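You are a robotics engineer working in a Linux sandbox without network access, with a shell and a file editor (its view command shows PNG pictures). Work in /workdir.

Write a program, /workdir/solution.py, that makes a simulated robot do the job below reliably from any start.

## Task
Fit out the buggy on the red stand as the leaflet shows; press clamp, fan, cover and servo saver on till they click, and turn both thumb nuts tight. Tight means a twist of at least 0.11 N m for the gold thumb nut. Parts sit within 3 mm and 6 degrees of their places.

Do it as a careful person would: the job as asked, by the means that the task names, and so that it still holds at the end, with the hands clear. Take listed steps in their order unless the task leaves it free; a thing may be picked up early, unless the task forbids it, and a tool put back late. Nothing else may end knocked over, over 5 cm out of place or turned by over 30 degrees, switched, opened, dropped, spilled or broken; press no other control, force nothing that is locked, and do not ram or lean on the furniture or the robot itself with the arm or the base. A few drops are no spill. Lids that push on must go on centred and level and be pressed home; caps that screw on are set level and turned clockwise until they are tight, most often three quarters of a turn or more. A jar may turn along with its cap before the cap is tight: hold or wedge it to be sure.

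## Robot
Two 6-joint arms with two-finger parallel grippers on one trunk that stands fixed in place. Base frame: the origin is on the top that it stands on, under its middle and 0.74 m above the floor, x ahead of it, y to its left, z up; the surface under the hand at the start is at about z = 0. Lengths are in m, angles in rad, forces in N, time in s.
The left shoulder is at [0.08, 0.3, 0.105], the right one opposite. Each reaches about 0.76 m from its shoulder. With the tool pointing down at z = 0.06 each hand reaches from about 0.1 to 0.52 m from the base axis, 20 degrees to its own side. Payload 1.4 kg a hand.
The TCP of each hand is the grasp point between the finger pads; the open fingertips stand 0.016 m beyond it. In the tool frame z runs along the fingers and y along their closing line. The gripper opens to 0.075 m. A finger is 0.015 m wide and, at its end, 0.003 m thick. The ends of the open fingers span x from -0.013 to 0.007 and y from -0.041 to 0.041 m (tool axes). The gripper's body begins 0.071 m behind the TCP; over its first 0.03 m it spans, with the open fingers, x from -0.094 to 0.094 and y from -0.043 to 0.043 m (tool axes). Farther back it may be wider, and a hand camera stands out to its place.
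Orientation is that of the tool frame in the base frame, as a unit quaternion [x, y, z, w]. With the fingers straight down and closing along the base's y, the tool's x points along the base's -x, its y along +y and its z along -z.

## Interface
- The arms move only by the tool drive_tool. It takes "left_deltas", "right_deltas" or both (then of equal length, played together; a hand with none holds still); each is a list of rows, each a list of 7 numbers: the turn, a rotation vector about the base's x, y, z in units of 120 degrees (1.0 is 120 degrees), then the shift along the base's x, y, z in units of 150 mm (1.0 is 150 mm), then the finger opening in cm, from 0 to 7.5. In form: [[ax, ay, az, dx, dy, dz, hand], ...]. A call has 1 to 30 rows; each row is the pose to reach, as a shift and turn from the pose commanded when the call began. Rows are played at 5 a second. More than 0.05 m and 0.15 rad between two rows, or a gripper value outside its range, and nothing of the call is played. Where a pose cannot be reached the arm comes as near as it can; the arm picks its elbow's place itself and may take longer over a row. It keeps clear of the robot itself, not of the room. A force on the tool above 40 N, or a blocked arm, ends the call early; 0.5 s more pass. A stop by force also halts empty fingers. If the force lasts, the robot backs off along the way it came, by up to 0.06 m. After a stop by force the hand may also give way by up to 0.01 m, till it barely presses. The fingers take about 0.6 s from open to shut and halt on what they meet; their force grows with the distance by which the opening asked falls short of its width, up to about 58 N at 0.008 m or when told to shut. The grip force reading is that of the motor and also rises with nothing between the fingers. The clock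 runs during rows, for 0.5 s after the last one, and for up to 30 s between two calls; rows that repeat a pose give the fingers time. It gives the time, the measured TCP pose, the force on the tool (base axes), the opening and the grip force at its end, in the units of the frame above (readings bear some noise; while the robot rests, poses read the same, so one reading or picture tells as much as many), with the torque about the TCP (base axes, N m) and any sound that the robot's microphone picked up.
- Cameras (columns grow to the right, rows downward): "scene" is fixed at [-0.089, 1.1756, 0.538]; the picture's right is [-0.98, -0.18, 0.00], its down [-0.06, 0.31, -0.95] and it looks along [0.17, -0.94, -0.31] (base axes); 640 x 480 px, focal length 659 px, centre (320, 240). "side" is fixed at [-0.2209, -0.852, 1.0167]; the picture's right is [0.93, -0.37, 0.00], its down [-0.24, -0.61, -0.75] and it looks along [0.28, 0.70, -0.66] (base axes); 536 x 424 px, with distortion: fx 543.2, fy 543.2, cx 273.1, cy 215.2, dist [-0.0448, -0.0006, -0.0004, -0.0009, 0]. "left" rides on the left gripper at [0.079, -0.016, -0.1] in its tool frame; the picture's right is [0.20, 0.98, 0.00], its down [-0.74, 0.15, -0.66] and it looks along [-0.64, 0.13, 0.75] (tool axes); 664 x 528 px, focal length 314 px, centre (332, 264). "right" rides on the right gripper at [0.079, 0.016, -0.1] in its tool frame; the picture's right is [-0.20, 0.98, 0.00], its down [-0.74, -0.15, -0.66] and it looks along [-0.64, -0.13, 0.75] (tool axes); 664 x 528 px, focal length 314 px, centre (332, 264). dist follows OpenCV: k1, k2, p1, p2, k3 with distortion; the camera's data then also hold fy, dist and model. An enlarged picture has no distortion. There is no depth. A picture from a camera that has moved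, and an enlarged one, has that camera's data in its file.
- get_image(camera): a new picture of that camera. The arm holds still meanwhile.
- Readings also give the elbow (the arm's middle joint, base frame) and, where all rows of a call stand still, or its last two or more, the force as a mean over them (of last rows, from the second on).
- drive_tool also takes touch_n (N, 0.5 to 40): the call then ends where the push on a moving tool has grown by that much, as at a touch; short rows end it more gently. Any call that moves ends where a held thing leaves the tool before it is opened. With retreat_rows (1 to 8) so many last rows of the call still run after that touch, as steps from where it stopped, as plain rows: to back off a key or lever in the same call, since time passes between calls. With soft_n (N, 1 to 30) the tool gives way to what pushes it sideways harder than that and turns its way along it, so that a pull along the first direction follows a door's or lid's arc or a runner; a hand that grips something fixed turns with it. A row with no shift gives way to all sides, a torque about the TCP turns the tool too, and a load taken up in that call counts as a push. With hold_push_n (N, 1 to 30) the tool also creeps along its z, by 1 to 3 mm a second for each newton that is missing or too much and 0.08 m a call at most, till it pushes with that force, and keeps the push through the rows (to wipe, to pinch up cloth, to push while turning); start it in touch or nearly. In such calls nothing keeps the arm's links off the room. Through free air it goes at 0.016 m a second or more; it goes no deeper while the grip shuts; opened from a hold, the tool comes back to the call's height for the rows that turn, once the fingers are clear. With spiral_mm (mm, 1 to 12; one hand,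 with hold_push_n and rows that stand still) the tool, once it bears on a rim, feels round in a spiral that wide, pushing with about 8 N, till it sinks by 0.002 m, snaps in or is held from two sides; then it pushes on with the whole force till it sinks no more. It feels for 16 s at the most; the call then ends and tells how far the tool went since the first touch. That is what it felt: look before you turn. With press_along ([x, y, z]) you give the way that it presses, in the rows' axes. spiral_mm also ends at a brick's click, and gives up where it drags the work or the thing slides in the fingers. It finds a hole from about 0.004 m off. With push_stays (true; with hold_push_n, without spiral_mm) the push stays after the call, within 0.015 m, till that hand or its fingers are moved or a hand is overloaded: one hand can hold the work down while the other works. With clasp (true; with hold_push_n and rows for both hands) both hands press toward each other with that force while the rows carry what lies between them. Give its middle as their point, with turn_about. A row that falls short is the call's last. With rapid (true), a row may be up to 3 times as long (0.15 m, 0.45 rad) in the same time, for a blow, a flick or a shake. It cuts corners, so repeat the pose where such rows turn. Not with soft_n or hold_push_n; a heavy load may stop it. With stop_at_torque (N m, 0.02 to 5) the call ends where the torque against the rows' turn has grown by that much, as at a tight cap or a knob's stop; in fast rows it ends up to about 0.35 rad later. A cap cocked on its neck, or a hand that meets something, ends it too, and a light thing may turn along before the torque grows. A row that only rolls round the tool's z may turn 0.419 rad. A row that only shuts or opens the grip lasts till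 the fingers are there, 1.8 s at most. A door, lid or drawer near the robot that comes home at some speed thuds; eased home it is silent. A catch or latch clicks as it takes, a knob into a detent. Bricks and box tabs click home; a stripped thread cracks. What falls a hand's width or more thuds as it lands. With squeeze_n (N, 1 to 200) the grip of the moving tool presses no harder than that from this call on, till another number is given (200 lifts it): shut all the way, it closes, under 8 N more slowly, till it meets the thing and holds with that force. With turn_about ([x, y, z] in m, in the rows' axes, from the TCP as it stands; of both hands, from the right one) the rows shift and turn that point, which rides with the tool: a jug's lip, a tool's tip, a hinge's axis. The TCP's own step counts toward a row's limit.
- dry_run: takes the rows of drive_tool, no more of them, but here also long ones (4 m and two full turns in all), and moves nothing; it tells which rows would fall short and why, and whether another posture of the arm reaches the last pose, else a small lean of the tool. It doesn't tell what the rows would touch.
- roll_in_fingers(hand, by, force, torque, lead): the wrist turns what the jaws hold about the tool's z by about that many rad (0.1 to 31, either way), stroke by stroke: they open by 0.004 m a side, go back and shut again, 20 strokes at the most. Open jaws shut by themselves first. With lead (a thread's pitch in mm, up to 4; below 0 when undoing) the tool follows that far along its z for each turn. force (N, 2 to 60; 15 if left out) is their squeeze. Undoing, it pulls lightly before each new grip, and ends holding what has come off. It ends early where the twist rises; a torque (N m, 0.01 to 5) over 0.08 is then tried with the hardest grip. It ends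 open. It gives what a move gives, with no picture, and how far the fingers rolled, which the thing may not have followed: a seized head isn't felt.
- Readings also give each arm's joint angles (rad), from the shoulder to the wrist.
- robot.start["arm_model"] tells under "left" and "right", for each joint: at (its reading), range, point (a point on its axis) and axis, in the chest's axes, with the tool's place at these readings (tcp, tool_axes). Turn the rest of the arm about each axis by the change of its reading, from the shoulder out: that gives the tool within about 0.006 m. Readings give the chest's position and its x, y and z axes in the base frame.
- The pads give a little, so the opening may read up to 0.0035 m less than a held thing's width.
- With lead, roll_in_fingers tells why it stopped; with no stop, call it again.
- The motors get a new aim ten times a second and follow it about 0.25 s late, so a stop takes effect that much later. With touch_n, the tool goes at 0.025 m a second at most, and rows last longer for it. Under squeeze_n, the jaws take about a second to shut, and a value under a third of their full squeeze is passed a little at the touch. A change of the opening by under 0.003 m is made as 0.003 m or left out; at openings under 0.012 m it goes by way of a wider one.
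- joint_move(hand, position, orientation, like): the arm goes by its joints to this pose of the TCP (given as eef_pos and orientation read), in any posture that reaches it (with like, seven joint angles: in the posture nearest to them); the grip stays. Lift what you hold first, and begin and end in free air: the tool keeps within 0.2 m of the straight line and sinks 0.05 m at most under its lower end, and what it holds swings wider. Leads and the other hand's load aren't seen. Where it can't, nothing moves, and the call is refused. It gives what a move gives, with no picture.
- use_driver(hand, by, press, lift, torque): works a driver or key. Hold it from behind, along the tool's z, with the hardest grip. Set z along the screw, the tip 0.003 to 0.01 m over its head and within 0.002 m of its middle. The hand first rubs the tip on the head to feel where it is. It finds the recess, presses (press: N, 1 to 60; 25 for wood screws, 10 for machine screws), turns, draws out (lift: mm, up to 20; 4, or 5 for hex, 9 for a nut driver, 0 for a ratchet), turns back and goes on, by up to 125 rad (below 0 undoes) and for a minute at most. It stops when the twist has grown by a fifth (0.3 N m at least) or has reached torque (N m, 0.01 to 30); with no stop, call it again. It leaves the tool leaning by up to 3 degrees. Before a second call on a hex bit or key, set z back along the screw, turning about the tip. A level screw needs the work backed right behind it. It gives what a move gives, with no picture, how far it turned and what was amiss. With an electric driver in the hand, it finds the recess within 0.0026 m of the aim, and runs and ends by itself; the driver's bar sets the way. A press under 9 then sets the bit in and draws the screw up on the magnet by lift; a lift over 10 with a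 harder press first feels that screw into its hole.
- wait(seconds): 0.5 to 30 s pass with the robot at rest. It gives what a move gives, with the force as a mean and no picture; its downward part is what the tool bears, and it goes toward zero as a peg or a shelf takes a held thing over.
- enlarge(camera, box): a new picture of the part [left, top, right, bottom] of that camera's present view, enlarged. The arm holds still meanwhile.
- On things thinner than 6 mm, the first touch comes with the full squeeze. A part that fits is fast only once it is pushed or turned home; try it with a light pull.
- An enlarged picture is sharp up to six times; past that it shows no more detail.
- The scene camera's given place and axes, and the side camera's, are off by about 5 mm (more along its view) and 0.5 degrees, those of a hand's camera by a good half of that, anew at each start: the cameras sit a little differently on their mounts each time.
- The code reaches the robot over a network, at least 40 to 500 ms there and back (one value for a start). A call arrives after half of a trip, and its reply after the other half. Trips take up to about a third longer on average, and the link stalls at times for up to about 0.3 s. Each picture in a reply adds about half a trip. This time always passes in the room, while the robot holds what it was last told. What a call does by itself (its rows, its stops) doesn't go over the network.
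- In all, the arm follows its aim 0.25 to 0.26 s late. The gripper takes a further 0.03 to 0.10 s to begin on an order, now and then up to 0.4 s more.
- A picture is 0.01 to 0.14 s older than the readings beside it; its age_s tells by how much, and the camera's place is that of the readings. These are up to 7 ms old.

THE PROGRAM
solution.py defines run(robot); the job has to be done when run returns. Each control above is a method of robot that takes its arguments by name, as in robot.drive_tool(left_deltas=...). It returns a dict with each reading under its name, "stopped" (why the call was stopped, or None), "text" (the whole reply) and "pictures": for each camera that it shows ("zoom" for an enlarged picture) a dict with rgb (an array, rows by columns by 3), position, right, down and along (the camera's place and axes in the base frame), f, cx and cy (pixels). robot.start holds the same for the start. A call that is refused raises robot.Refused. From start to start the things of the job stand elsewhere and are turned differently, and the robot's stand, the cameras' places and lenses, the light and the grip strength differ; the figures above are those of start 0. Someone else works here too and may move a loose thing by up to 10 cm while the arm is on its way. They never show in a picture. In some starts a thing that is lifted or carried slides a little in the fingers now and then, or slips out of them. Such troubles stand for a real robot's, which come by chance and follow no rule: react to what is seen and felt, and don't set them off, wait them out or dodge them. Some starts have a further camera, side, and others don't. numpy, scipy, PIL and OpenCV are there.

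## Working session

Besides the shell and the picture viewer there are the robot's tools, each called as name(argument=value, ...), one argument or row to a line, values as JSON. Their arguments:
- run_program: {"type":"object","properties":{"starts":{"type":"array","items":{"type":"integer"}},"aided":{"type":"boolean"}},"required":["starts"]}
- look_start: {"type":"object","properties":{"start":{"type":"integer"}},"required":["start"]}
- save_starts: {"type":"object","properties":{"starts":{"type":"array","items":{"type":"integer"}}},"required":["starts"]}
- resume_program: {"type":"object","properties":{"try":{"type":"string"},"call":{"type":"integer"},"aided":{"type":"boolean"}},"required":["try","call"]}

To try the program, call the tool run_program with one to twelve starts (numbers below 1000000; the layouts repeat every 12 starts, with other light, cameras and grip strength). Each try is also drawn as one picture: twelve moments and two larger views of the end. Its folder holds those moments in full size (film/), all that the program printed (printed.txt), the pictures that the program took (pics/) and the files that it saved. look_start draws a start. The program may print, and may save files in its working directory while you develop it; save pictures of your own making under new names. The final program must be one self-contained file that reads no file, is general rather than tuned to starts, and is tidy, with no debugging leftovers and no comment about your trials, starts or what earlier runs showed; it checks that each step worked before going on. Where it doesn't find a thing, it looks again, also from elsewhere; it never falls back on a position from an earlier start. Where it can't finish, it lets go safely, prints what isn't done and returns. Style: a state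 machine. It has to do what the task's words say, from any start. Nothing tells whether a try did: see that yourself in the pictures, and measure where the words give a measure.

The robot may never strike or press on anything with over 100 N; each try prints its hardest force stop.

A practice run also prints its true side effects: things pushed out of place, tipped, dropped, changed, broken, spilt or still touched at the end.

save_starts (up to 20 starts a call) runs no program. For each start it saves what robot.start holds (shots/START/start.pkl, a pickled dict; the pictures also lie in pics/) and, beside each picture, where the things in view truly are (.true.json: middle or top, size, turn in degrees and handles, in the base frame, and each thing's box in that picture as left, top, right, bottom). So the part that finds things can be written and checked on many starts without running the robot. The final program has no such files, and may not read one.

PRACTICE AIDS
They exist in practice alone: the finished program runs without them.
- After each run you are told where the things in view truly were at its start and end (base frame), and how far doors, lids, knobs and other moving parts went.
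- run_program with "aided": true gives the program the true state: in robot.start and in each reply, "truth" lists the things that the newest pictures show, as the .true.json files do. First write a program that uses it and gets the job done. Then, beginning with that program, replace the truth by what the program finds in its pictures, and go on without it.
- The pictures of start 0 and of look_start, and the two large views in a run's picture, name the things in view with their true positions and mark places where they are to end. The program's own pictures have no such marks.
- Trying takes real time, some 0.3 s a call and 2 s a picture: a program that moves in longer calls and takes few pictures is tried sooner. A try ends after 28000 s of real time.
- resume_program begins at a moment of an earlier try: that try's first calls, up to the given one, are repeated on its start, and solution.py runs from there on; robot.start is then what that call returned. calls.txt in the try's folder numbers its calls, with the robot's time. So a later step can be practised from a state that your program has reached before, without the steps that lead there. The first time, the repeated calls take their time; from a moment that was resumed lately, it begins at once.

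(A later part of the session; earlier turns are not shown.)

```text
 2024 s: the thumb nut is fitted
 2029 s: 12 of 12 parts are fitted

start 102: the program ran to its end; ended at 2032 s after 1032 calls; force stops 0; side effects: none; picture: runs/048_start102/film.png
truly, at the start (base frame, m): silver buggy motor middle [0.585, -0.146, 0.018], turned -88.0 degrees; orange speed controller middle [0.414, 0.293, 0.012], turned 170.0 degrees; purple receiver middle [0.306, 0.354, 0.008], turned 123.0 degrees; red banded servo middle [0.277, 0.3, 0.021], turned 110.0 degrees; long stick pack middle [0.208, -0.085, 0.012], turned -11.0 degrees; blue battery strap middle [0.243, -0.189, 0.007], turned 21.0 degrees; red finned motor clamp middle [0.444, 0.004, 0.013], turned 58.0 degrees; black cooling fan middle [0.427, 0.097, 0.006], turned 42.0 degrees; clear receiver cover middle [0.188, 0.258, 0.01], turned -89.0 degrees; white servo saver middle [0.186, 0.16, 0.006], turned 58.0 degrees; gold thumb nut middle [0.272, 0.201, 0.006], turned 105.0 degrees; front right buggy wheel middle [0.407, 0.225, 0.062], turned to -0.0 degrees (shut 0.0, open 360.0); club address label middle [0.5, -0.308, 0.075], turned -90.0 degrees; boxed bearings middle [0.392, -0.348, 0.012], turned -90.0 degrees; boxed shocks middle [0.342, -0.27, 0.011], turned -90.0 degrees; boxed pinions middle [0.325, -0.348, 0.01], turned -90.0 degrees
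truly, at the end (base frame, m): silver buggy motor middle [0.354, 0.027, 0.063], turned 0.0 degrees; orange speed controller middle [0.352, 0.078, 0.055], turned 90.0 degrees; purple receiver middle [0.352, 0.126, 0.051], turned -90.0 degrees; red banded servo middle [0.352, 0.172, 0.064], turned -91.0 degrees; long stick pack middle [0.284, 0.096, 0.055], turned -90.0 degrees; blue battery strap middle [0.284, 0.096, 0.074], turned -90.0 degrees; red finned motor clamp middle [0.35, 0.028, 0.077], turned 90.0 degrees; black cooling fan middle [0.352, 0.078, 0.069], turned 0.0 degrees; clear receiver cover middle [0.352, 0.127, 0.053], turned 90.0 degrees; white servo saver middle [0.342, 0.18, 0.086], turned -90.0 degrees; gold thumb nut middle [0.284, 0.175, 0.076], turned -21.0 degrees; gold thumb nut middle [0.284, 0.015, 0.076], turned -80.0 degrees; brown spares carton left bottom flap middle [0.25, -0.485, 0.008], turned to 0.0 degrees (shut 90.0, open 0.0); brown spares carton front bottom flap middle [0.246, -0.515, 0.002], turned to 0.0 degrees (shut 90.0, open 0.0); brown spares carton left wall middle [0.332, -0.485, 0.008], turned to 2.0 degrees (shut 90.0, open 0.0); brown spares carton back bottom flap middle [0.246, -0.655, 0.011], turned to 0.0 degrees (shut 90.0, open 0.0)
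truly, parts that move: front right buggy wheel turns from 0 (shut) to 360 (open) degrees: -0 at the start, -0 to -0 on the way, -0 at the end; front left buggy wheel turns from 0 (shut) to 360 (open) degrees: -0 at the start, -0 to 20.5 on the way, 20.5 at the end; rear right buggy wheel turns from 0 (shut) to 360 (open) degrees: -0 at the start, -0 to -0 on the way, -0 at the end; rear left buggy wheel turns from 0 (shut) to 360 (open) degrees: -0 at the start, -0 to -0 on the way, -0 at the end; brown spares carton left bottom flap turns from 90 (shut) to 0 (open) degrees: 0 at the start, 0 to 0 on the way, 0 at the end; brown spares carton front bottom flap turns from 90 (shut) to 0 (open) degrees: 0 at the start, 0 to 0 on the way, 0 at the end; brown spares carton left wall turns from 90 (shut) to 0 (open) degrees: 2 at the start, 2 to 2 on the way, 2 at the end; brown spares carton back bottom flap turns from 90 (shut) to 0 (open) degrees: 0 at the start, 0 to 0 on the way, 0 at the end
  413 s: setback, as the motor has not gone home
  451 s: the motor is fitted
  585 s: the clamp is fitted
  639 s: the speed controller is fitted
  691 s: the fan is fitted
  739 s: the receiver is fitted
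  756 s: setback, as joint_move was refused: it found no way there; nothing moved
  925 s: the cover is fitted
 1009 s: the servo is fitted
 1061 s: the servo saver is fitted
 1080 s: setback, as the pack lies another way round
 1194 s: the pack is fitted
 1487 s: the strap is fitted
 1757 s: the thumb nut is fitted
 2027 s: the thumb nut is fitted
 2032 s: 12 of 12 parts are fitted

start 103: the program ran to its end; ended at 1914 s after 917 calls; force stops 0; side effects: none; picture: runs/048_start103/film.png
truly, at the start (base frame, m): silver buggy motor middle [0.359, 0.091, 0.018], turned 157.0 degrees; orange speed controller middle [0.081, 0.531, 0.012], turned 8.0 degrees; purple receiver middle [0.217, 0.322, 0.008], turned 81.0 degrees; red banded servo middle [0.454, 0.617, 0.021], turned -88.0 degrees; long stick pack middle [0.204, 0.087, 0.012], turned 1.0 degrees; blue battery strap middle [0.365, 0.015, 0.007], turned -6.0 degrees; red finned motor clamp middle [0.509, 0.189, 0.013], turned 132.0 degrees; black cooling fan middle [0.453, 0.311, 0.006], turned 99.0 degrees; clear receiver cover middle [0.554, 0.563, 0.01], turned 123.0 degrees; white servo saver middle [0.384, 0.179, 0.006], turned -169.0 degrees; gold thumb nut middle [0.287, 0.453, 0.006], turned -101.0 degrees; gold thumb nut middle [0.45, 0.227, 0.006], turned 0.0 degrees; buggy chassis middle [0.32, 0.304, 0.076], turned -90.0 degrees; brown spares carton left top flap middle [0.414, -0.285, 0.008], turned to 0.0 degrees (shut 90.0, open 0.0); brown spares carton front top flap middle [0.418, -0.315, 0.002], turned to 0.0 degrees (shut 90.0, open 0.0); brown spares carton left wall middle [0.332, -0.285, 0.008], turned to 2.0 degrees (shut 90.0, open 0.0)
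truly, at the end (base frame, m): silver buggy motor middle [0.353, 0.227, 0.063], turned 0.0 degrees; orange speed controller middle [0.352, 0.278, 0.055], turned -90.0 degrees; purple receiver middle [0.351, 0.326, 0.051], turned -90.0 degrees; red banded servo middle [0.351, 0.371, 0.064], turned -90.0 degrees; long stick pack middle [0.284, 0.295, 0.055], turned -90.0 degrees; blue battery strap middle [0.284, 0.295, 0.074], turned 90.0 degrees; red finned motor clamp middle [0.35, 0.227, 0.077], turned -90.0 degrees; black cooling fan middle [0.352, 0.278, 0.069], turned -180.0 degrees; clear receiver cover middle [0.352, 0.326, 0.053], turned -90.0 degrees; white servo saver middle [0.341, 0.379, 0.086], turned -90.0 degrees; gold thumb nut middle [0.284, 0.375, 0.076], turned -129.0 degrees; gold thumb nut middle [0.284, 0.215, 0.076], turned -21.0 degrees; front left buggy wheel middle [0.233, 0.425, 0.062], turned to -0.0 degrees (shut 0.0, open 360.0); brown spares carton back bottom flap middle [0.246, -0.455, 0.011], turned to 0.0 degrees (shut 90.0, open 0.0); front right buggy wheel middle [0.407, 0.425, 0.062], turned to -0.0 degrees (shut 0.0, open 360.0); brown spares carton back wall middle [0.332, -0.455, 0.011], turned to 178.0 degrees (shut 90.0, open 0.0)
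truly, parts that move: brown spares carton left top flap turns from 90 (shut) to 0 (open) degrees: 0 at the start, 0 to 0 on the way, 0 at the end; brown spares carton front top flap turns from 90 (shut) to 0 (open) degrees: 0 at the start, 0 to 0 on the way, 0 at the end; brown spares carton left wall turns from 90 (shut) to 0 (open) degrees: 2 at the start, 2 to 2 on the way, 2 at the end; rear right buggy wheel turns from 0 (shut) to 360 (open) degrees: -0 at the start, -0 to -0 on the way, -0 at the end; front right buggy wheel turns from 0 (shut) to 360 (open) degrees: -0 at the start, -0 to -0 on the way, -0 at the end; rear left buggy wheel turns from 0 (shut) to 360 (open) degrees: -0 at the start, -0 to -0 on the way, -0 at the end; front left buggy wheel turns from 0 (shut) to 360 (open) degrees: -0 at the start, -0 to -0 on the way, -0 at the end; brown spares carton back bottom flap turns from 90 (shut) to 0 (open) degrees: 0 at the start, 0 to 0 on the way, 0 at the end
  418 s: the motor is fitted
  550 s: the clamp is fitted
  609 s: the speed controller is fitted
  666 s: the fan is fitted
  812 s: the receiver is fitted
  906 s: the cover is fitted
  962 s: the servo is fitted
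 1120 s: the servo saver is fitted
 1128 s: setback, as the pack lies another way round
 1149 s: setback, as the pack lies another way round
 1171 s: setback, as the pack lies another way round
 1245 s: the pack is fitted
 1314 s: the strap is fitted
 1598 s: the thumb nut is fitted
 1908 s: the thumb nut is fitted
 1914 s: 12 of 12 parts are fitted

start 104: the program ran to its end; ended at 2009 s after 1079 calls; force stops 0; side effects: none; picture: runs/048_start104/film.png
truly, at the start (base frame, m): silver buggy motor middle [0.438, -0.06, 0.018], turned 67.0 degrees; orange speed controller middle [0.424, 0.298, 0.012], turned 41.0 degrees; purple receiver middle [0.434, 0.372, 0.008], turned -144.0 degrees; red banded servo middle [0.464, 0.083, 0.021], turned 83.0 degrees; long stick pack middle [0.34, -0.095, 0.012], turned -70.0 degrees; blue battery strap middle [0.187, -0.148, 0.007], turned -19.0 degrees; red finned motor clamp middle [0.529, -0.171, 0.013], turned -120.0 degrees; black cooling fan middle [0.119, 0.233, 0.006], turned -172.0 degrees; clear receiver cover middle [0.177, -0.053, 0.01], turned 113.0 degrees; white servo saver middle [0.434, 0.227, 0.006], turned -6.0 degrees; gold thumb nut middle [0.225, 0.103, 0.006], turned -11.0 degrees; gold thumb nut middle [0.327, -0.193, 0.006], turned -87.0 degrees; front right buggy wheel middle [0.407, 0.225, 0.062], turned to -0.0 degrees (shut 0.0, open 360.0); club address label middle [0.5, -0.308, 0.075], turned -90.0 degrees; boxed bearings middle [0.392, -0.348, 0.012], turned -90.0 degrees; boxed shocks middle [0.342, -0.27, 0.011], turned -90.0 degrees
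truly, at the end (base frame, m): silver buggy motor middle [0.354, 0.026, 0.063], turned 0.0 degrees; orange speed controller middle [0.352, 0.076, 0.055], turned -90.0 degrees; purple receiver middle [0.352, 0.125, 0.051], turned -90.0 degrees; red banded servo middle [0.352, 0.169, 0.064], turned -90.0 degrees; long stick pack middle [0.284, 0.094, 0.055], turned -90.0 degrees; blue battery strap middle [0.284, 0.095, 0.074], turned 89.0 degrees; red finned motor clamp middle [0.349, 0.026, 0.077], turned -90.0 degrees; black cooling fan middle [0.352, 0.076, 0.069], turned -180.0 degrees; clear receiver cover middle [0.352, 0.125, 0.053], turned -90.0 degrees; white servo saver middle [0.342, 0.178, 0.086], turned -90.0 degrees; gold thumb nut middle [0.283, 0.014, 0.076], turned -123.0 degrees; gold thumb nut middle [0.284, 0.174, 0.076], turned -123.0 degrees; brown spares carton left bottom flap middle [0.25, -0.485, 0.008], turned to 0.0 degrees (shut 90.0, open 0.0); brown spares carton left wall middle [0.332, -0.485, 0.008], turned to 2.0 degrees (shut 90.0, open 0.0); boxed servo middle [0.242, -0.348, 0.013], turned -90.0 degrees; brown spares carton back bottom flap middle [0.246, -0.655, 0.011], turned to 0.0 degrees (shut 90.0, open 0.0)
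truly, parts that move: front right buggy wheel turns from 0 (shut) to 360 (open) degrees: -0 at the start, -0 to -0 on the way, -0 at the end; front left buggy wheel turns from 0 (shut) to 360 (open) degrees: -0 at the start, -0 to -0 on the way, -0 at the end; rear right buggy wheel turns from 0 (shut) to 360 (open) degrees: -0 at the start, -5.5 to -0 on the way, -2.8 at the end; rear left buggy wheel turns from 0 (shut) to 360 (open) degrees: -0 at the start, -0 to -0 on the way, -0 at the end; brown spares carton left bottom flap turns from 90 (shut) to 0 (open) degrees: 0 at the start, 0 to 0 on the way, 0 at the end; brown spares carton left wall turns from 90 (shut) to 0 (open) degrees: 2 at the start, 2 to 2 on the way, 2 at the end; brown spares carton back wall turns from 90 (shut) to 0 (open) degrees: 178 at the start, 178 to 178 on the way, 178 at the end; brown spares carton front bottom flap turns from 90 (shut) to 0 (open) degrees: 0 at the start, 0 to 0 on the way, 0 at the end
  414 s: the motor is fitted
  502 s: the clamp is fitted
  568 s: the speed controller is fitted
  689 s: the fan is fitted
  738 s: the receiver is fitted
  816 s: the cover is fitted
  894 s: the servo is fitted
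  912 s: setback, as the fingers did not close on the servo saver as they should
  970 s: the servo saver is fitted
  985 s: setback, as the pack lies another way round
 1009 s: setback, as the pack lies another way round
 1034 s: setback, as the pack lies another way round
 1058 s: setback, as the pack lies another way round
 1164 s: the pack is fitted
 1208 s: the strap is fitted
 1487 s: the thumb nut is fitted
 1737 s: setback, as the thumb nut does not go into its place
 2004 s: the thumb nut is fitted
 2009 s: 12 of 12 parts are fitted

start 105: the program ran to its end; ended at 1833 s after 960 calls; force stops 0; side effects: none; picture: runs/048_start105/film.png
truly, at the start (base frame, m): silver buggy motor middle [0.415, -0.186, 0.018], turned 94.0 degrees; orange speed controller middle [0.355, 0.242, 0.012], turned 103.0 degrees; purple receiver middle [0.254, 0.342, 0.008], turned -19.0 degrees; red banded servo middle [0.074, 0.143, 0.021], turned -156.0 degrees; long stick pack middle [0.132, -0.009, 0.012], turned 101.0 degrees; blue battery strap middle [0.151, -0.179, 0.007], turned -14.0 degrees; red finned motor clamp middle [0.396, -0.059, 0.013], turned 95.0 degrees; black cooling fan middle [0.432, 0.25, 0.006], turned 71.0 degrees; clear receiver cover middle [0.211, 0.205, 0.01], turned -8.0 degrees; white servo saver middle [0.139, 0.202, 0.006], turned -157.0 degrees; gold thumb nut middle [0.285, -0.163, 0.006], turned -4.0 degrees; gold thumb nut middle [0.015, 0.088, 0.006], turned -146.0 degrees; club address label middle [0.45, -0.358, 0.075], turned -90.0 degrees; label feeder middle [0.476, -0.358, 0.038], turned -90.0 degrees; front right buggy wheel middle [0.357, 0.175, 0.062], turned to -0.0 degrees (shut 0.0, open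 360.0); boxed shocks middle [0.292, -0.32, 0.011], turned -90.0 degrees
truly, at the end (base frame, m): silver buggy motor middle [0.304, -0.023, 0.063], turned 0.0 degrees; orange speed controller middle [0.302, 0.028, 0.055], turned -90.0 degrees; purple receiver middle [0.303, 0.076, 0.051], turned -90.0 degrees; red banded servo middle [0.302, 0.121, 0.064], turned -90.0 degrees; long stick pack middle [0.234, 0.046, 0.055], turned -90.0 degrees; blue battery strap middle [0.234, 0.046, 0.074], turned -90.0 degrees; red finned motor clamp middle [0.3, -0.023, 0.077], turned -91.0 degrees; black cooling fan middle [0.302, 0.028, 0.069], turned 0.0 degrees; clear receiver cover middle [0.302, 0.076, 0.053], turned -90.0 degrees; white servo saver middle [0.292, 0.129, 0.086], turned -90.0 degrees; gold thumb nut middle [0.234, -0.035, 0.076], turned 86.0 degrees; gold thumb nut middle [0.234, 0.125, 0.076], turned -102.0 degrees; brown spares carton left bottom flap middle [0.2, -0.535, 0.008], turned to 0.0 degrees (shut 90.0, open 0.0); brown spares carton left wall middle [0.282, -0.535, 0.008], turned to 2.0 degrees (shut 90.0, open 0.0); brown spares carton front bottom flap middle [0.196, -0.565, 0.002], turned to 0.0 degrees (shut 90.0, open 0.0); boxed servo middle [0.192, -0.398, 0.013], turned -90.0 degrees
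truly, parts that move: front right buggy wheel turns from 0 (shut) to 360 (open) degrees: -0 at the start, -0 to -0 on the way, -0 at the end; front left buggy wheel turns from 0 (shut) to 360 (open) degrees: -0 at the start, -0 to -0 on the way, -0 at the end; brown spares carton left bottom flap turns from 90 (shut) to 0 (open) degrees: 0 at the start, 0 to 0 on the way, 0 at the end; rear right buggy wheel turns from 0 (shut) to 360 (open) degrees: -0 at the start, -0 to 0.8 on the way, 0.8 at the end; rear left buggy wheel turns from 0 (shut) to 360 (open) degrees: -0 at the start, -0.9 to -0 on the way, -0.7 at the end; brown spares carton left wall turns from 90 (shut) to 0 (open) degrees: 2 at the start, 2 to 2 on the way, 2 at the end; brown spares carton front bottom flap turns from 90 (shut) to 0 (open) degrees: 0 at the start, 0 to 0 on the way, 0 at the end
  330 s: the motor is fitted
  455 s: the clamp is fitted
  525 s: the speed controller is fitted
  576 s: the fan is fitted
  621 s: the receiver is fitted
  705 s: the cover is fitted
  723 s: setback, as the left arm stopped: stopped in row 1 (left hand): the held thing left the tool; the commanded pose is now the measured one
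  767 s: the servo is fitted
  938 s: the servo saver is fitted
  952 s: setback, as the pack lies another way round
  971 s: setback, as the pack lies another way round
  989 s: setback, as the pack lies another way round
 1127 s: the pack is fitted
 1193 s: the strap is fitted
 1446 s: the thumb nut is fitted
 1458 s: setback, as the thumb nut is not where it was
 1828 s: the thumb nut is fitted
 1833 s: 12 of 12 parts are fitted

start 106: the program ran to its end; ended at 1475 s after 691 calls; force stops 0; side effects: none; picture: runs/048_start106/film.png
truly, at the start (base frame, m): silver buggy motor middle [0.412, -0.019, 0.018], turned 138.0 degrees; orange speed controller middle [0.307, 0.222, 0.012], turned 135.0 degrees; purple receiver middle [0.121, 0.122, 0.008], turned 110.0 degrees; red banded servo middle [0.146, 0.234, 0.021], turned -151.0 degrees; long stick pack middle [0.186, -0.159, 0.012], turned -15.0 degrees; blue battery strap middle [0.191, -0.226, 0.007], turned 1.0 degrees; red finned motor clamp middle [0.39, -0.151, 0.013], turned 117.0 degrees; black cooling fan middle [0.352, 0.289, 0.006], turned 177.0 degrees; clear receiver cover middle [0.116, -0.006, 0.01], turned -91.0 degrees; white servo saver middle [0.178, 0.024, 0.006], turned -27.0 degrees; gold thumb nut middle [0.298, 0.284, 0.006], turned 53.0 degrees; gold thumb nut middle [0.364, -0.3, 0.006], turned 135.0 degrees; club address label middle [0.45, -0.358, 0.075], turned -90.0 degrees; label feeder middle [0.476, -0.358, 0.038], turned -90.0 degrees; front right buggy wheel middle [0.357, 0.175, 0.062], turned to -0.0 degrees (shut 0.0, open 360.0); boxed shocks middle [0.292, -0.32, 0.011], turned -90.0 degrees
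truly, at the end (base frame, m): silver buggy motor middle [0.304, -0.024, 0.063], turned -1.0 degrees; orange speed controller middle [0.302, 0.027, 0.055], turned 90.0 degrees; purple receiver middle [0.302, 0.075, 0.051], turned -90.0 degrees; red banded servo middle [0.303, 0.121, 0.064], turned -91.0 degrees; long stick pack middle [0.186, -0.159, 0.012], turned -15.0 degrees; blue battery strap middle [-0.006, -0.115, 0.007], turned 10.0 degrees; red finned motor clamp middle [0.3, -0.023, 0.077], turned 89.0 degrees; black cooling fan middle [0.302, 0.027, 0.069], turned 90.0 degrees; clear receiver cover middle [0.302, 0.076, 0.053], turned -90.0 degrees; white servo saver middle [0.293, 0.129, 0.086], turned -90.0 degrees; gold thumb nut middle [0.298, 0.284, 0.006], turned 53.0 degrees; gold thumb nut middle [0.364, -0.3, 0.006], turned 135.0 degrees; rear left buggy wheel middle [0.183, -0.085, 0.062], turned to -0.0 degrees (shut 0.0, open 360.0); rear right buggy wheel middle [0.357, -0.085, 0.062], turned to -0.0 degrees (shut 0.0, open 360.0); boxed motor middle [0.195, -0.32, 0.02], turned -90.0 degrees; boxed shocks middle [0.292, -0.32, 0.011], turned -90.0 degrees
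truly, parts that move: front right buggy wheel turns from 0 (shut) to 360 (open) degrees: -0 at the start, -0 to -0 on the way, -0 at the end; front left buggy wheel turns from 0 (shut) to 360 (open) degrees: -0 at the start, -66 to -0 on the way, -66 at the end; rear right buggy wheel turns from 0 (shut) to 360 (open) degrees: -0 at the start, -0 to -0 on the way, -0 at the end; rear left buggy wheel turns from 0 (shut) to 360 (open) degrees: -0 at the start, -0 to -0 on the way, -0 at the end; brown spares carton left bottom flap turns from 90 (shut) to 0 (open) degrees: 0 at the start, 0 to 0 on the way, 0 at the end; brown spares carton left wall turns from 90 (shut) to 0 (open) degrees: 2 at the start, 2 to 2 on the way, 2 at the end; brown spares carton front bottom flap turns from 90 (shut) to 0 (open) degrees: 0 at the start, 0 to 0 on the way, 0 at the end
  430 s: the motor is fitted
  576 s: the clamp is fitted
  676 s: the speed controller is fitted
  736 s: the fan is fitted
  745 s: setback, as the receiver is not where it was
  864 s: the receiver is fitted
  932 s: the cover is fitted
 1146 s: the servo is fitted
 1242 s: the servo saver is fitted
 1261 s: setback, as the pack lies another way round
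 1283 s: setback, as the pack lies another way round
 1310 s: setback, as the pack lies another way round
 1333 s: setback, as the pack lies another way round
 1356 s: setback, as the pack lies another way round
 1379 s: setback, as the pack lies another way round
 1403 s: setback, as the pack lies another way round
 1427 s: setback, as the pack lies another way round
 1449 s: setback, as the pack lies another way round
 1472 s: setback, as the pack lies another way round

start 107: the program ran to its end; ended at 551 s after 259 calls; force stops 0; side effects: none; picture: runs/048_start107/film.png
truly, at the start (base frame, m): silver buggy motor middle [0.269, -0.157, 0.018], turned -8.0 degrees; orange speed controller middle [0.31, -0.077, 0.012], turned 32.0 degrees; purple receiver middle [0.428, 0.025, 0.008], turned 163.0 degrees; red banded servo middle [0.185, 0.246, 0.021], turned -100.0 degrees; long stick pack middle [0.117, -0.137, 0.012], turned -33.0 degrees; blue battery strap middle [0.368, -0.269, 0.007], turned 89.0 degrees; red finned motor clamp middle [0.448, -0.23, 0.013], turned 95.0 degrees; black cooling fan middle [0.272, 0.206, 0.006], turned -175.0 degrees; clear receiver cover middle [0.162, 0.324, 0.01], turned -164.0 degrees; white servo saver middle [0.37, -0.011, 0.006], turned 55.0 degrees; gold thumb nut middle [0.378, 0.317, 0.006], turned -20.0 degrees; gold thumb nut middle [0.384, -0.087, 0.006], turned 109.0 degrees; club address label middle [0.45, -0.358, 0.075], turned -90.0 degrees; label feeder middle [0.476, -0.358, 0.038], turned -90.0 degrees; front right buggy wheel middle [0.357, 0.175, 0.062], turned to -0.0 degrees (shut 0.0, open 360.0); boxed shocks middle [0.292, -0.32, 0.011], turned -90.0 degrees
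truly, at the end (base frame, m): silver buggy motor middle [0.303, -0.024, 0.063], turned 0.0 degrees; orange speed controller middle [0.31, -0.077, 0.012], turned 32.0 degrees; purple receiver middle [0.428, 0.025, 0.008], turned 163.0 degrees; red banded servo middle [0.185, 0.246, 0.021], turned -100.0 degrees; long stick pack middle [0.117, -0.137, 0.012], turned -33.0 degrees; blue battery strap middle [0.118, 0.032, 0.007], turned 70.0 degrees; red finned motor clamp middle [0.532, -0.206, 0.013], turned 100.0 degrees; black cooling fan middle [0.272, 0.206, 0.006], turned -175.0 degrees; clear receiver cover middle [0.162, 0.324, 0.01], turned -164.0 degrees; white servo saver middle [0.37, -0.011, 0.006], turned 55.0 degrees; gold thumb nut middle [0.378, 0.317, 0.006], turned -20.0 degrees; gold thumb nut middle [0.384, -0.087, 0.006], turned 109.0 degrees; club address label middle [0.45, -0.358, 0.075], turned -90.0 degrees; label feeder middle [0.476, -0.358, 0.038], turned -90.0 degrees; rear right buggy wheel middle [0.357, -0.085, 0.062], turned to 0.0 degrees (shut 0.0, open 360.0); boxed shocks middle [0.292, -0.32, 0.011], turned -90.0 degrees
truly, parts that move: front right buggy wheel turns from 0 (shut) to 360 (open) degrees: -0 at the start, -0 to -0 on the way, 0 at the end; front left buggy wheel turns from 0 (shut) to 360 (open) degrees: -0 at the start, -0 to -0 on the way, 0 at the end; rear right buggy wheel turns from 0 (shut) to 360 (open) degrees: -0 at the start, -0 to -0 on the way, 0 at the end; rear left buggy wheel turns from 0 (shut) to 360 (open) degrees: -0 at the start, -0 to -0 on the way, 0 at the end; brown spares carton left bottom flap turns from 90 (shut) to 0 (open) degrees: 0 at the start, 0 to 0 on the way, 0 at the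 end; brown spares carton left wall turns from 90 (shut) to 0 (open) degrees: 2 at the start, 2 to 2 on the way, 2 at the end; brown spares carton front bottom flap turns from 90 (shut) to 0 (open) degrees: 0 at the start, 0 to 0 on the way, 0 at the end
  349 s: the motor is fitted
  372 s: setback, as the fingers did not close on the clamp as they should
  482 s: setback, as there is no way to take the clamp
  490 s: setback, as there is no way to take the clamp
  498 s: setback, as there is no way to take the clamp
  505 s: setback, as there is no way to take the clamp
  511 s: setback, as there is no way to take the clamp
  517 s: setback, as there is no way to take the clamp
  526 s: setback, as there is no way to take the clamp
  533 s: setback, as there is no way to take the clamp
  541 s: setback, as there is no way to take the clamp
  549 s: setback, as there is no way to take the clamp

start 108: the program ran to its end; ended at 2324 s after 1029 calls; force stops 0; side effects: none; picture: runs/048_start108/film.png
truly, at the start (base frame, m): silver buggy motor middle [0.443, -0.128, 0.018], turned 143.0 degrees; orange speed controller middle [0.433, 0.221, 0.012], turned -56.0 degrees; purple receiver middle [0.275, 0.191, 0.008], turned -146.0 degrees; red banded servo middle [0.018, 0.131, 0.021], turned -117.0 degrees; long stick pack middle [0.136, -0.084, 0.012], turned 150.0 degrees; blue battery strap middle [0.185, -0.185, 0.007], turned -3.0 degrees; red finned motor clamp middle [0.384, -0.251, 0.013], turned -30.0 degrees; black cooling fan middle [0.326, 0.214, 0.006], turned 95.0 degrees; clear receiver cover middle [0.184, 0.25, 0.01], turned 82.0 degrees; white servo saver middle [0.357, 0.263, 0.006], turned -55.0 degrees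; gold thumb nut middle [0.3, 0.297, 0.006], turned 148.0 degrees; club address label middle [0.45, -0.358, 0.075], turned -90.0 degrees; label feeder middle [0.476, -0.358, 0.038], turned -90.0 degrees; front right buggy wheel middle [0.357, 0.175, 0.062], turned to -0.0 degrees (shut 0.0, open 360.0); boxed shocks middle [0.292, -0.32, 0.011], turned -90.0 degrees; boxed bearings middle [0.342, -0.398, 0.012], turned -90.0 degrees
truly, at the end (base frame, m): silver buggy motor middle [0.304, -0.024, 0.063], turned -1.0 degrees; orange speed controller middle [0.302, 0.027, 0.055], turned -90.0 degrees; purple receiver middle [0.302, 0.075, 0.051], turned -90.0 degrees; red banded servo middle [0.302, 0.12, 0.064], turned -90.0 degrees; long stick pack middle [0.234, 0.045, 0.055], turned -90.0 degrees; blue battery strap middle [0.234, 0.044, 0.074], turned -90.0 degrees; red finned motor clamp middle [0.3, -0.024, 0.077], turned 89.0 degrees; black cooling fan middle [0.302, 0.027, 0.069], turned 1.0 degrees; clear receiver cover middle [0.302, 0.075, 0.053], turned -90.0 degrees; white servo saver middle [0.292, 0.128, 0.086], turned -90.0 degrees; gold thumb nut middle [0.234, -0.035, 0.076], turned 5.0 degrees; gold thumb nut middle [0.234, 0.125, 0.076], turned 8.0 degrees; brown spares carton left bottom flap middle [0.2, -0.535, 0.008], turned to 0.0 degrees (shut 90.0, open 0.0); brown spares carton left wall middle [0.282, -0.535, 0.008], turned to 2.0 degrees (shut 90.0, open 0.0); brown spares carton front bottom flap middle [0.196, -0.565, 0.002], turned to 0.0 degrees (shut 90.0, open 0.0); boxed servo middle [0.192, -0.398, 0.013], turned -90.0 degrees
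truly, parts that move: front right buggy wheel turns from 0 (shut) to 360 (open) degrees: -0 at the start, -0 to -0 on the way, -0 at the end; front left buggy wheel turns from 0 (shut) to 360 (open) degrees: -0 at the start, -0 to -0 on the way, -0 at the end; brown spares carton left bottom flap turns from 90 (shut) to 0 (open) degrees: 0 at the start, 0 to 0 on the way, 0 at the end; rear right buggy wheel turns from 0 (shut) to 360 (open) degrees: -0 at the start, -0 to -0 on the way, -0 at the end; rear left buggy wheel turns from 0 (shut) to 360 (open) degrees: -0 at the start, -9.9 to -0 on the way, -9.9 at the end; brown spares carton left wall turns from 90 (shut) to 0 (open) degrees: 2 at the start, 2 to 2 on the way, 2 at the end; brown spares carton front bottom flap turns from 90 (shut) to 0 (open) degrees: 0 at the start, 0 to 0 on the way, 0 at the end
  541 s: the motor is fitted
  650 s: the clamp is fitted
  708 s: the speed controller is fitted
  782 s: the fan is fitted
 1271 s: the receiver is fitted
 1324 s: the cover is fitted
 1375 s: the servo is fitted
 1468 s: the servo saver is fitted
 1596 s: the pack is fitted
 1731 s: the strap is fitted
 2016 s: the thumb nut is fitted
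 2318 s: the thumb nut is fitted
 2324 s: 12 of 12 parts are fitted

start 109: the program ran to its end; ended at 2244 s after 961 calls; force stops 0; side effects: none; picture: runs/048_start109/film.png
truly, at the start (base frame, m): silver buggy motor middle [0.455, 0.148, 0.018], turned -167.0 degrees; orange speed controller middle [0.244, 0.513, 0.012], turned -131.0 degrees; purple receiver middle [0.397, 0.503, 0.008], turned -142.0 degrees; red banded servo middle [0.103, 0.458, 0.021], turned 74.0 degrees; long stick pack middle [0.174, 0.192, 0.012], turned 21.0 degrees; blue battery strap middle [0.19, -0.003, 0.007], turned 2.0 degrees; red finned motor clamp middle [0.338, 0.099, 0.013], turned 31.0 degrees; black cooling fan middle [0.428, 0.413, 0.006], turned -154.0 degrees; clear receiver cover middle [0.351, 0.564, 0.01], turned -74.0 degrees; white servo saver middle [0.207, 0.367, 0.006], turned 165.0 degrees; gold thumb nut middle [0.128, 0.082, 0.006], turned -42.0 degrees; gold thumb nut middle [0.178, 0.471, 0.006], turned 115.0 degrees; brown spares carton left top flap middle [0.414, -0.285, 0.008], turned to 0.0 degrees (shut 90.0, open 0.0); brown spares carton front top flap middle [0.418, -0.315, 0.002], turned to 0.0 degrees (shut 90.0, open 0.0); brown spares carton left wall middle [0.332, -0.285, 0.008], turned to 2.0 degrees (shut 90.0, open 0.0); boxed bearings middle [0.392, -0.148, 0.012], turned -90.0 degrees
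truly, at the end (base frame, m): silver buggy motor middle [0.354, 0.226, 0.063], turned 0.0 degrees; orange speed controller middle [0.352, 0.278, 0.055], turned -90.0 degrees; purple receiver middle [0.351, 0.326, 0.051], turned -90.0 degrees; red banded servo middle [0.351, 0.371, 0.064], turned -90.0 degrees; long stick pack middle [0.285, 0.295, 0.055], turned -90.0 degrees; blue battery strap middle [0.284, 0.294, 0.074], turned -90.0 degrees; red finned motor clamp middle [0.35, 0.227, 0.077], turned 90.0 degrees; black cooling fan middle [0.352, 0.278, 0.069], turned 180.0 degrees; clear receiver cover middle [0.352, 0.326, 0.053], turned -90.0 degrees; white servo saver middle [0.341, 0.38, 0.086], turned -90.0 degrees; gold thumb nut middle [0.284, 0.375, 0.076], turned -157.0 degrees; gold thumb nut middle [0.284, 0.215, 0.076], turned 94.0 degrees; front left buggy wheel middle [0.233, 0.425, 0.062], turned to 0.0 degrees (shut 0.0, open 360.0); brown spares carton back bottom flap middle [0.246, -0.455, 0.011], turned to 0.0 degrees (shut 90.0, open 0.0); brown spares carton back wall middle [0.332, -0.455, 0.011], turned to 178.0 degrees (shut 90.0, open 0.0); front right buggy wheel middle [0.407, 0.425, 0.062], turned to 0.0 degrees (shut 0.0, open 360.0)
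truly, parts that move: brown spares carton left top flap turns from 90 (shut) to 0 (open) degrees: 0 at the start, 0 to 0 on the way, 0 at the end; brown spares carton front top flap turns from 90 (shut) to 0 (open) degrees: 0 at the start, 0 to 0 on the way, 0 at the end; brown spares carton left wall turns from 90 (shut) to 0 (open) degrees: 2 at the start, 2 to 2 on the way, 2 at the end; front left buggy wheel turns from 0 (shut) to 360 (open) degrees: -0 at the start, -0 to -0 on the way, 0 at the end; front right buggy wheel turns from 0 (shut) to 360 (open) degrees: -0 at the start, -0 to -0 on the way, 0 at the end; brown spares carton back bottom flap turns from 90 (shut) to 0 (open) degrees: 0 at the start, 0 to 0 on the way, 0 at the end; rear left buggy wheel turns from 0 (shut) to 360 (open) degrees: -0 at the start, -0 to -0 on the way, 0 at the end; rear right buggy wheel turns from 0 (shut) to 360 (open) degrees: -0 at the start, -0 to -0 on the way, 0 at the end
  594 s: the motor is fitted
  710 s: the clamp is fitted
  786 s: the speed controller is fitted
 1043 s: the fan is fitted
 1146 s: the receiver is fitted
 1208 s: the cover is fitted
 1269 s: the servo is fitted
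 1360 s: the servo saver is fitted
 1437 s: the pack is fitted
 1666 s: the strap is fitted
 1955 s: the thumb nut is fitted
 2238 s: the thumb nut is fitted
 2244 s: 12 of 12 parts are fitted

start 110: the program ran to its end; ended at 2003 s after 1022 calls; force stops 0; side effects: none; picture: runs/048_start110/film.png
truly, at the start (base frame, m): silver buggy motor middle [0.51, -0.198, 0.018], turned 6.0 degrees; orange speed controller middle [0.37, 0.212, 0.012], turned -88.0 degrees; purple receiver middle [0.411, 0.029, 0.008], turned -6.0 degrees; red banded servo middle [0.305, 0.271, 0.021], turned 104.0 degrees; long stick pack middle [0.249, -0.122, 0.012], turned 34.0 degrees; blue battery strap middle [0.235, -0.237, 0.007], turned -17.0 degrees; red finned motor clamp middle [0.372, -0.17, 0.013], turned 90.0 degrees; black cooling fan middle [0.296, 0.189, 0.006], turned 7.0 degrees; white servo saver middle [0.12, -0.069, 0.006], turned -152.0 degrees; gold thumb nut middle [0.061, -0.07, 0.006], turned -77.0 degrees; gold thumb nut middle [0.044, 0.109, 0.006], turned 3.0 degrees; club address label middle [0.45, -0.358, 0.075], turned -90.0 degrees; label feeder middle [0.476, -0.358, 0.038], turned -90.0 degrees; front right buggy wheel middle [0.357, 0.175, 0.062], turned to -0.0 degrees (shut 0.0, open 360.0); boxed shocks middle [0.292, -0.32, 0.011], turned -90.0 degrees; boxed bearings middle [0.342, -0.398, 0.012], turned -90.0 degrees
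truly, at the end (base frame, m): silver buggy motor middle [0.303, -0.023, 0.063], turned 0.0 degrees; orange speed controller middle [0.301, 0.027, 0.055], turned 90.0 degrees; purple receiver middle [0.302, 0.075, 0.051], turned -90.0 degrees; red banded servo middle [0.302, 0.121, 0.064], turned -90.0 degrees; long stick pack middle [0.235, 0.045, 0.055], turned -90.0 degrees; blue battery strap middle [0.233, 0.044, 0.074], turned 90.0 degrees; red finned motor clamp middle [0.3, -0.023, 0.077], turned 89.0 degrees; black cooling fan middle [0.301, 0.027, 0.069], turned 90.0 degrees; clear receiver cover middle [0.302, 0.076, 0.053], turned 91.0 degrees; white servo saver middle [0.292, 0.129, 0.086], turned -90.0 degrees; gold thumb nut middle [0.234, 0.125, 0.076], turned -50.0 degrees; gold thumb nut middle [0.234, -0.035, 0.076], turned -97.0 degrees; brown spares carton left bottom flap middle [0.2, -0.535, 0.008], turned to 0.0 degrees (shut 90.0, open 0.0); brown spares carton left wall middle [0.282, -0.535, 0.008], turned to 2.0 degrees (shut 90.0, open 0.0); boxed servo middle [0.192, -0.398, 0.013], turned -90.0 degrees; brown spares carton front bottom flap middle [0.196, -0.565, 0.002], turned to 0.0 degrees (shut 90.0, open 0.0)
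truly, parts that move: front right buggy wheel turns from 0 (shut) to 360 (open) degrees: -0 at the start, -0 to -0 on the way, 0 at the end; front left buggy wheel turns from 0 (shut) to 360 (open) degrees: -0 at the start, -0 to -0 on the way, 0 at the end; brown spares carton left bottom flap turns from 90 (shut) to 0 (open) degrees: 0 at the start, 0 to 0 on the way, 0 at the end; rear right buggy wheel turns from 0 (shut) to 360 (open) degrees: -0 at the start, -0 to -0 on the way, 0 at the end; rear left buggy wheel turns from 0 (shut) to 360 (open) degrees: -0 at the start, -0 to -0 on the way, 0 at the end; brown spares carton left wall turns from 90 (shut) to 0 (open) degrees: 2 at the start, 2 to 2 on the way, 2 at the end; brown spares carton front bottom flap turns from 90 (shut) to 0 (open) degrees: 0 at the start, 0 to 0 on the way, 0 at the end
  360 s: the motor is fitted
  477 s: the clamp is fitted
  559 s: the speed controller is fitted
  856 s: the fan is fitted
  896 s: the receiver is fitted
 1029 s: the cover is fitted
 1069 s: the servo is fitted
 1111 s: the servo saver is fitted
 1420 s: the pack is fitted
 1461 s: the strap is fitted
 1724 s: the thumb nut is fitted
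 1998 s: the thumb nut is fitted
 2003 s: 12 of 12 parts are fitted
```

```bash
cd /workdir; grep -h "turned round" runs/048_start*/out.txt | cut -d' ' -f3- | sort | uniq -c | awk '{printf "%s %s %s; ",$4,$5,$6}'; echo; grep -n -m1 -B22 "TROUBLE the pack lies" runs/048_start106/out.txt | cut -c1-160; grep -n -m1 -B14 "TROUBLE the pack lies" runs/048_start104/out.txt | cut -c1-160
```

```text
motor 0.24 0.34; motor 0.29 0.4; motor 0.33 0.49; motor 0.41 0.5; pack 0.47 0.69; pack 0.67 0.78; pack 0.69 0.78; pack 0.7 0.79; pack 0.73 0.83; pack 0.76 0.87; pack 0.76 1; pack 0.77 0.89; pack 0.77 0.94; pack 0.77 0.96; pack 0.77 0.99; pack 0.77 1; pack 0.78 0.9; pack 0.78 0.99; pack 0.78 1; pack 0.79 0.87; pack 0.79 0.92; pack 0.79 0.96; pack 0.79 1; speed controller 0.46; 
522-608 1279s buggy left 0.65 1134 [1.02 -0.01 -0.15 -1.15 1.85 -0.35]
523-608 1279s    truth servo saver at [22.0 83.0 97.0] yaw 1 tilt 1 | error [-0.33 1 0.52] -0.71
524-608 1280s part servo 0.92 399 [0.48 0.66 -0.65] [0.37 -0.09 -0.25]
525-608 1280s    truth servo at [32.0 76.0 64.0] yaw 0 tilt 0 | error [-0.56 -0.06 0.13] -0.05
526-610 1283s tap [3.6 -1.28 0]
527-611 1284s    sink 2.5 [1.81 -1.62 2.93 0.06 0.17 -0.02] [0 -0.9 5.6]
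528-612 1287s tap [0 0.1 0]
529-613 1288s    sink 2.5 [-0.91 0.35 0.96 0.09 0.33 -0.11] [0.6 -0.3 1.8]
530-614 1289s    sink 0 [-0.97 0.19 0.85 0.18 0.07 -0.13] [0.9 -1.1 4.5]
531-615 1291s press 9 [-0.41 -0.13 -0.8 -0.17 0.01 -0] [0.8 -1.4 7.7]
532-616 1292s press 15 [-0.94 -0.66 -1.85 -0.06 0.28 -0.07] [-0.9 0.7 13.4]
533-617 1294s    HEARD snap None
534-617 1294s press 21 [-0.01 -0.02 -2.96 -0.02 0.43 0.07] [-0.5 0.6 15.3]
535-623 1300s buggy left 0.66 1169 [0.38 -0.01 -0.12 0.59 0.82 -1.17]
536-623 1301s part servo saver 0.98 259 [0.32 0.8 0.07] [0.83 -0.33 0.19]
537-623 1301s    truth servo saver at [23.0 84.0 86.0] yaw 0 tilt 0 | error [-0.75 1.22 1.19] 0.19
538-623 1301s home? 0.07 0 [0.32 0.8] 0.19
539-624 1302s CHECKPOINT choose 8
540-624 1331s MOVE pack right 1.05 6.0 > 0.73 6.0 [-175.0 65.0 0] 0 tip [0 -12.0 9.0] w 47.0
541-627 1342s part pack 0.77 773 [0.92 -0.38 -0.66] [0.19 -0.2 0.07]
542-627 1343s part pack 0.89 62 [0.3 0.31 -0] [0 -0 0.29]
543-627 1343s turned round pack 0.77 0.89
544:627 1343s TROUBLE the pack lies another way round
502-548 1128s press 9 [-0.66 -0.67 -1.97 0.01 0.08 -0.15] [0.3 0 7.1]
503-549 1129s press 15 [-0.2 0.61 -2.42 -0.07 0.25 0.01] [0.8 0.4 11.1]
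504-550 1129s press 21 [-1.37 -0.52 -2.91 0.03 0.41 -0.09] [0.2 0.9 15.0]
505-551 1130s    HEARD snap None
506-551 1130s press 27 [-0.43 0.16 -4.2 0.03 0.32 0.05] [1 -0.1 20.4]
507-557 1134s buggy left 0.71 1219 [-0.89 -0.04 -0.38 1.67 3.4 -2.52]
508-557 1134s part servo saver 0.97 262 [0.12 0.2 0.13] [0.76 -0.09 0.55]
509-557 1134s    truth servo saver at [21.7 84.4 86.0] yaw 1 tilt 0 | error [0.34 0.23 1.24] -0.46
510-557 1134s home? 0.13 0 [0.12 0.2] 0.54
511-558 1134s CHECKPOINT choose 8
512-558 1147s MOVE pack right 0.96 6.0 > 0.04 6.0 [-225.0 -10.0 0] 0 tip [0 0 9.0] w 47.0
513-561 1153s part pack 0.76 710 [-0.57 1.15 -1.39] [0.05 -0.24 0.15]
514-561 1154s part pack 1 51 [-16.6 46.1 -0.03] [-0 0 0.05]
515-561 1154s turned round pack 0.76 1
516:561 1154s TROUBLE the pack lies another way round
```

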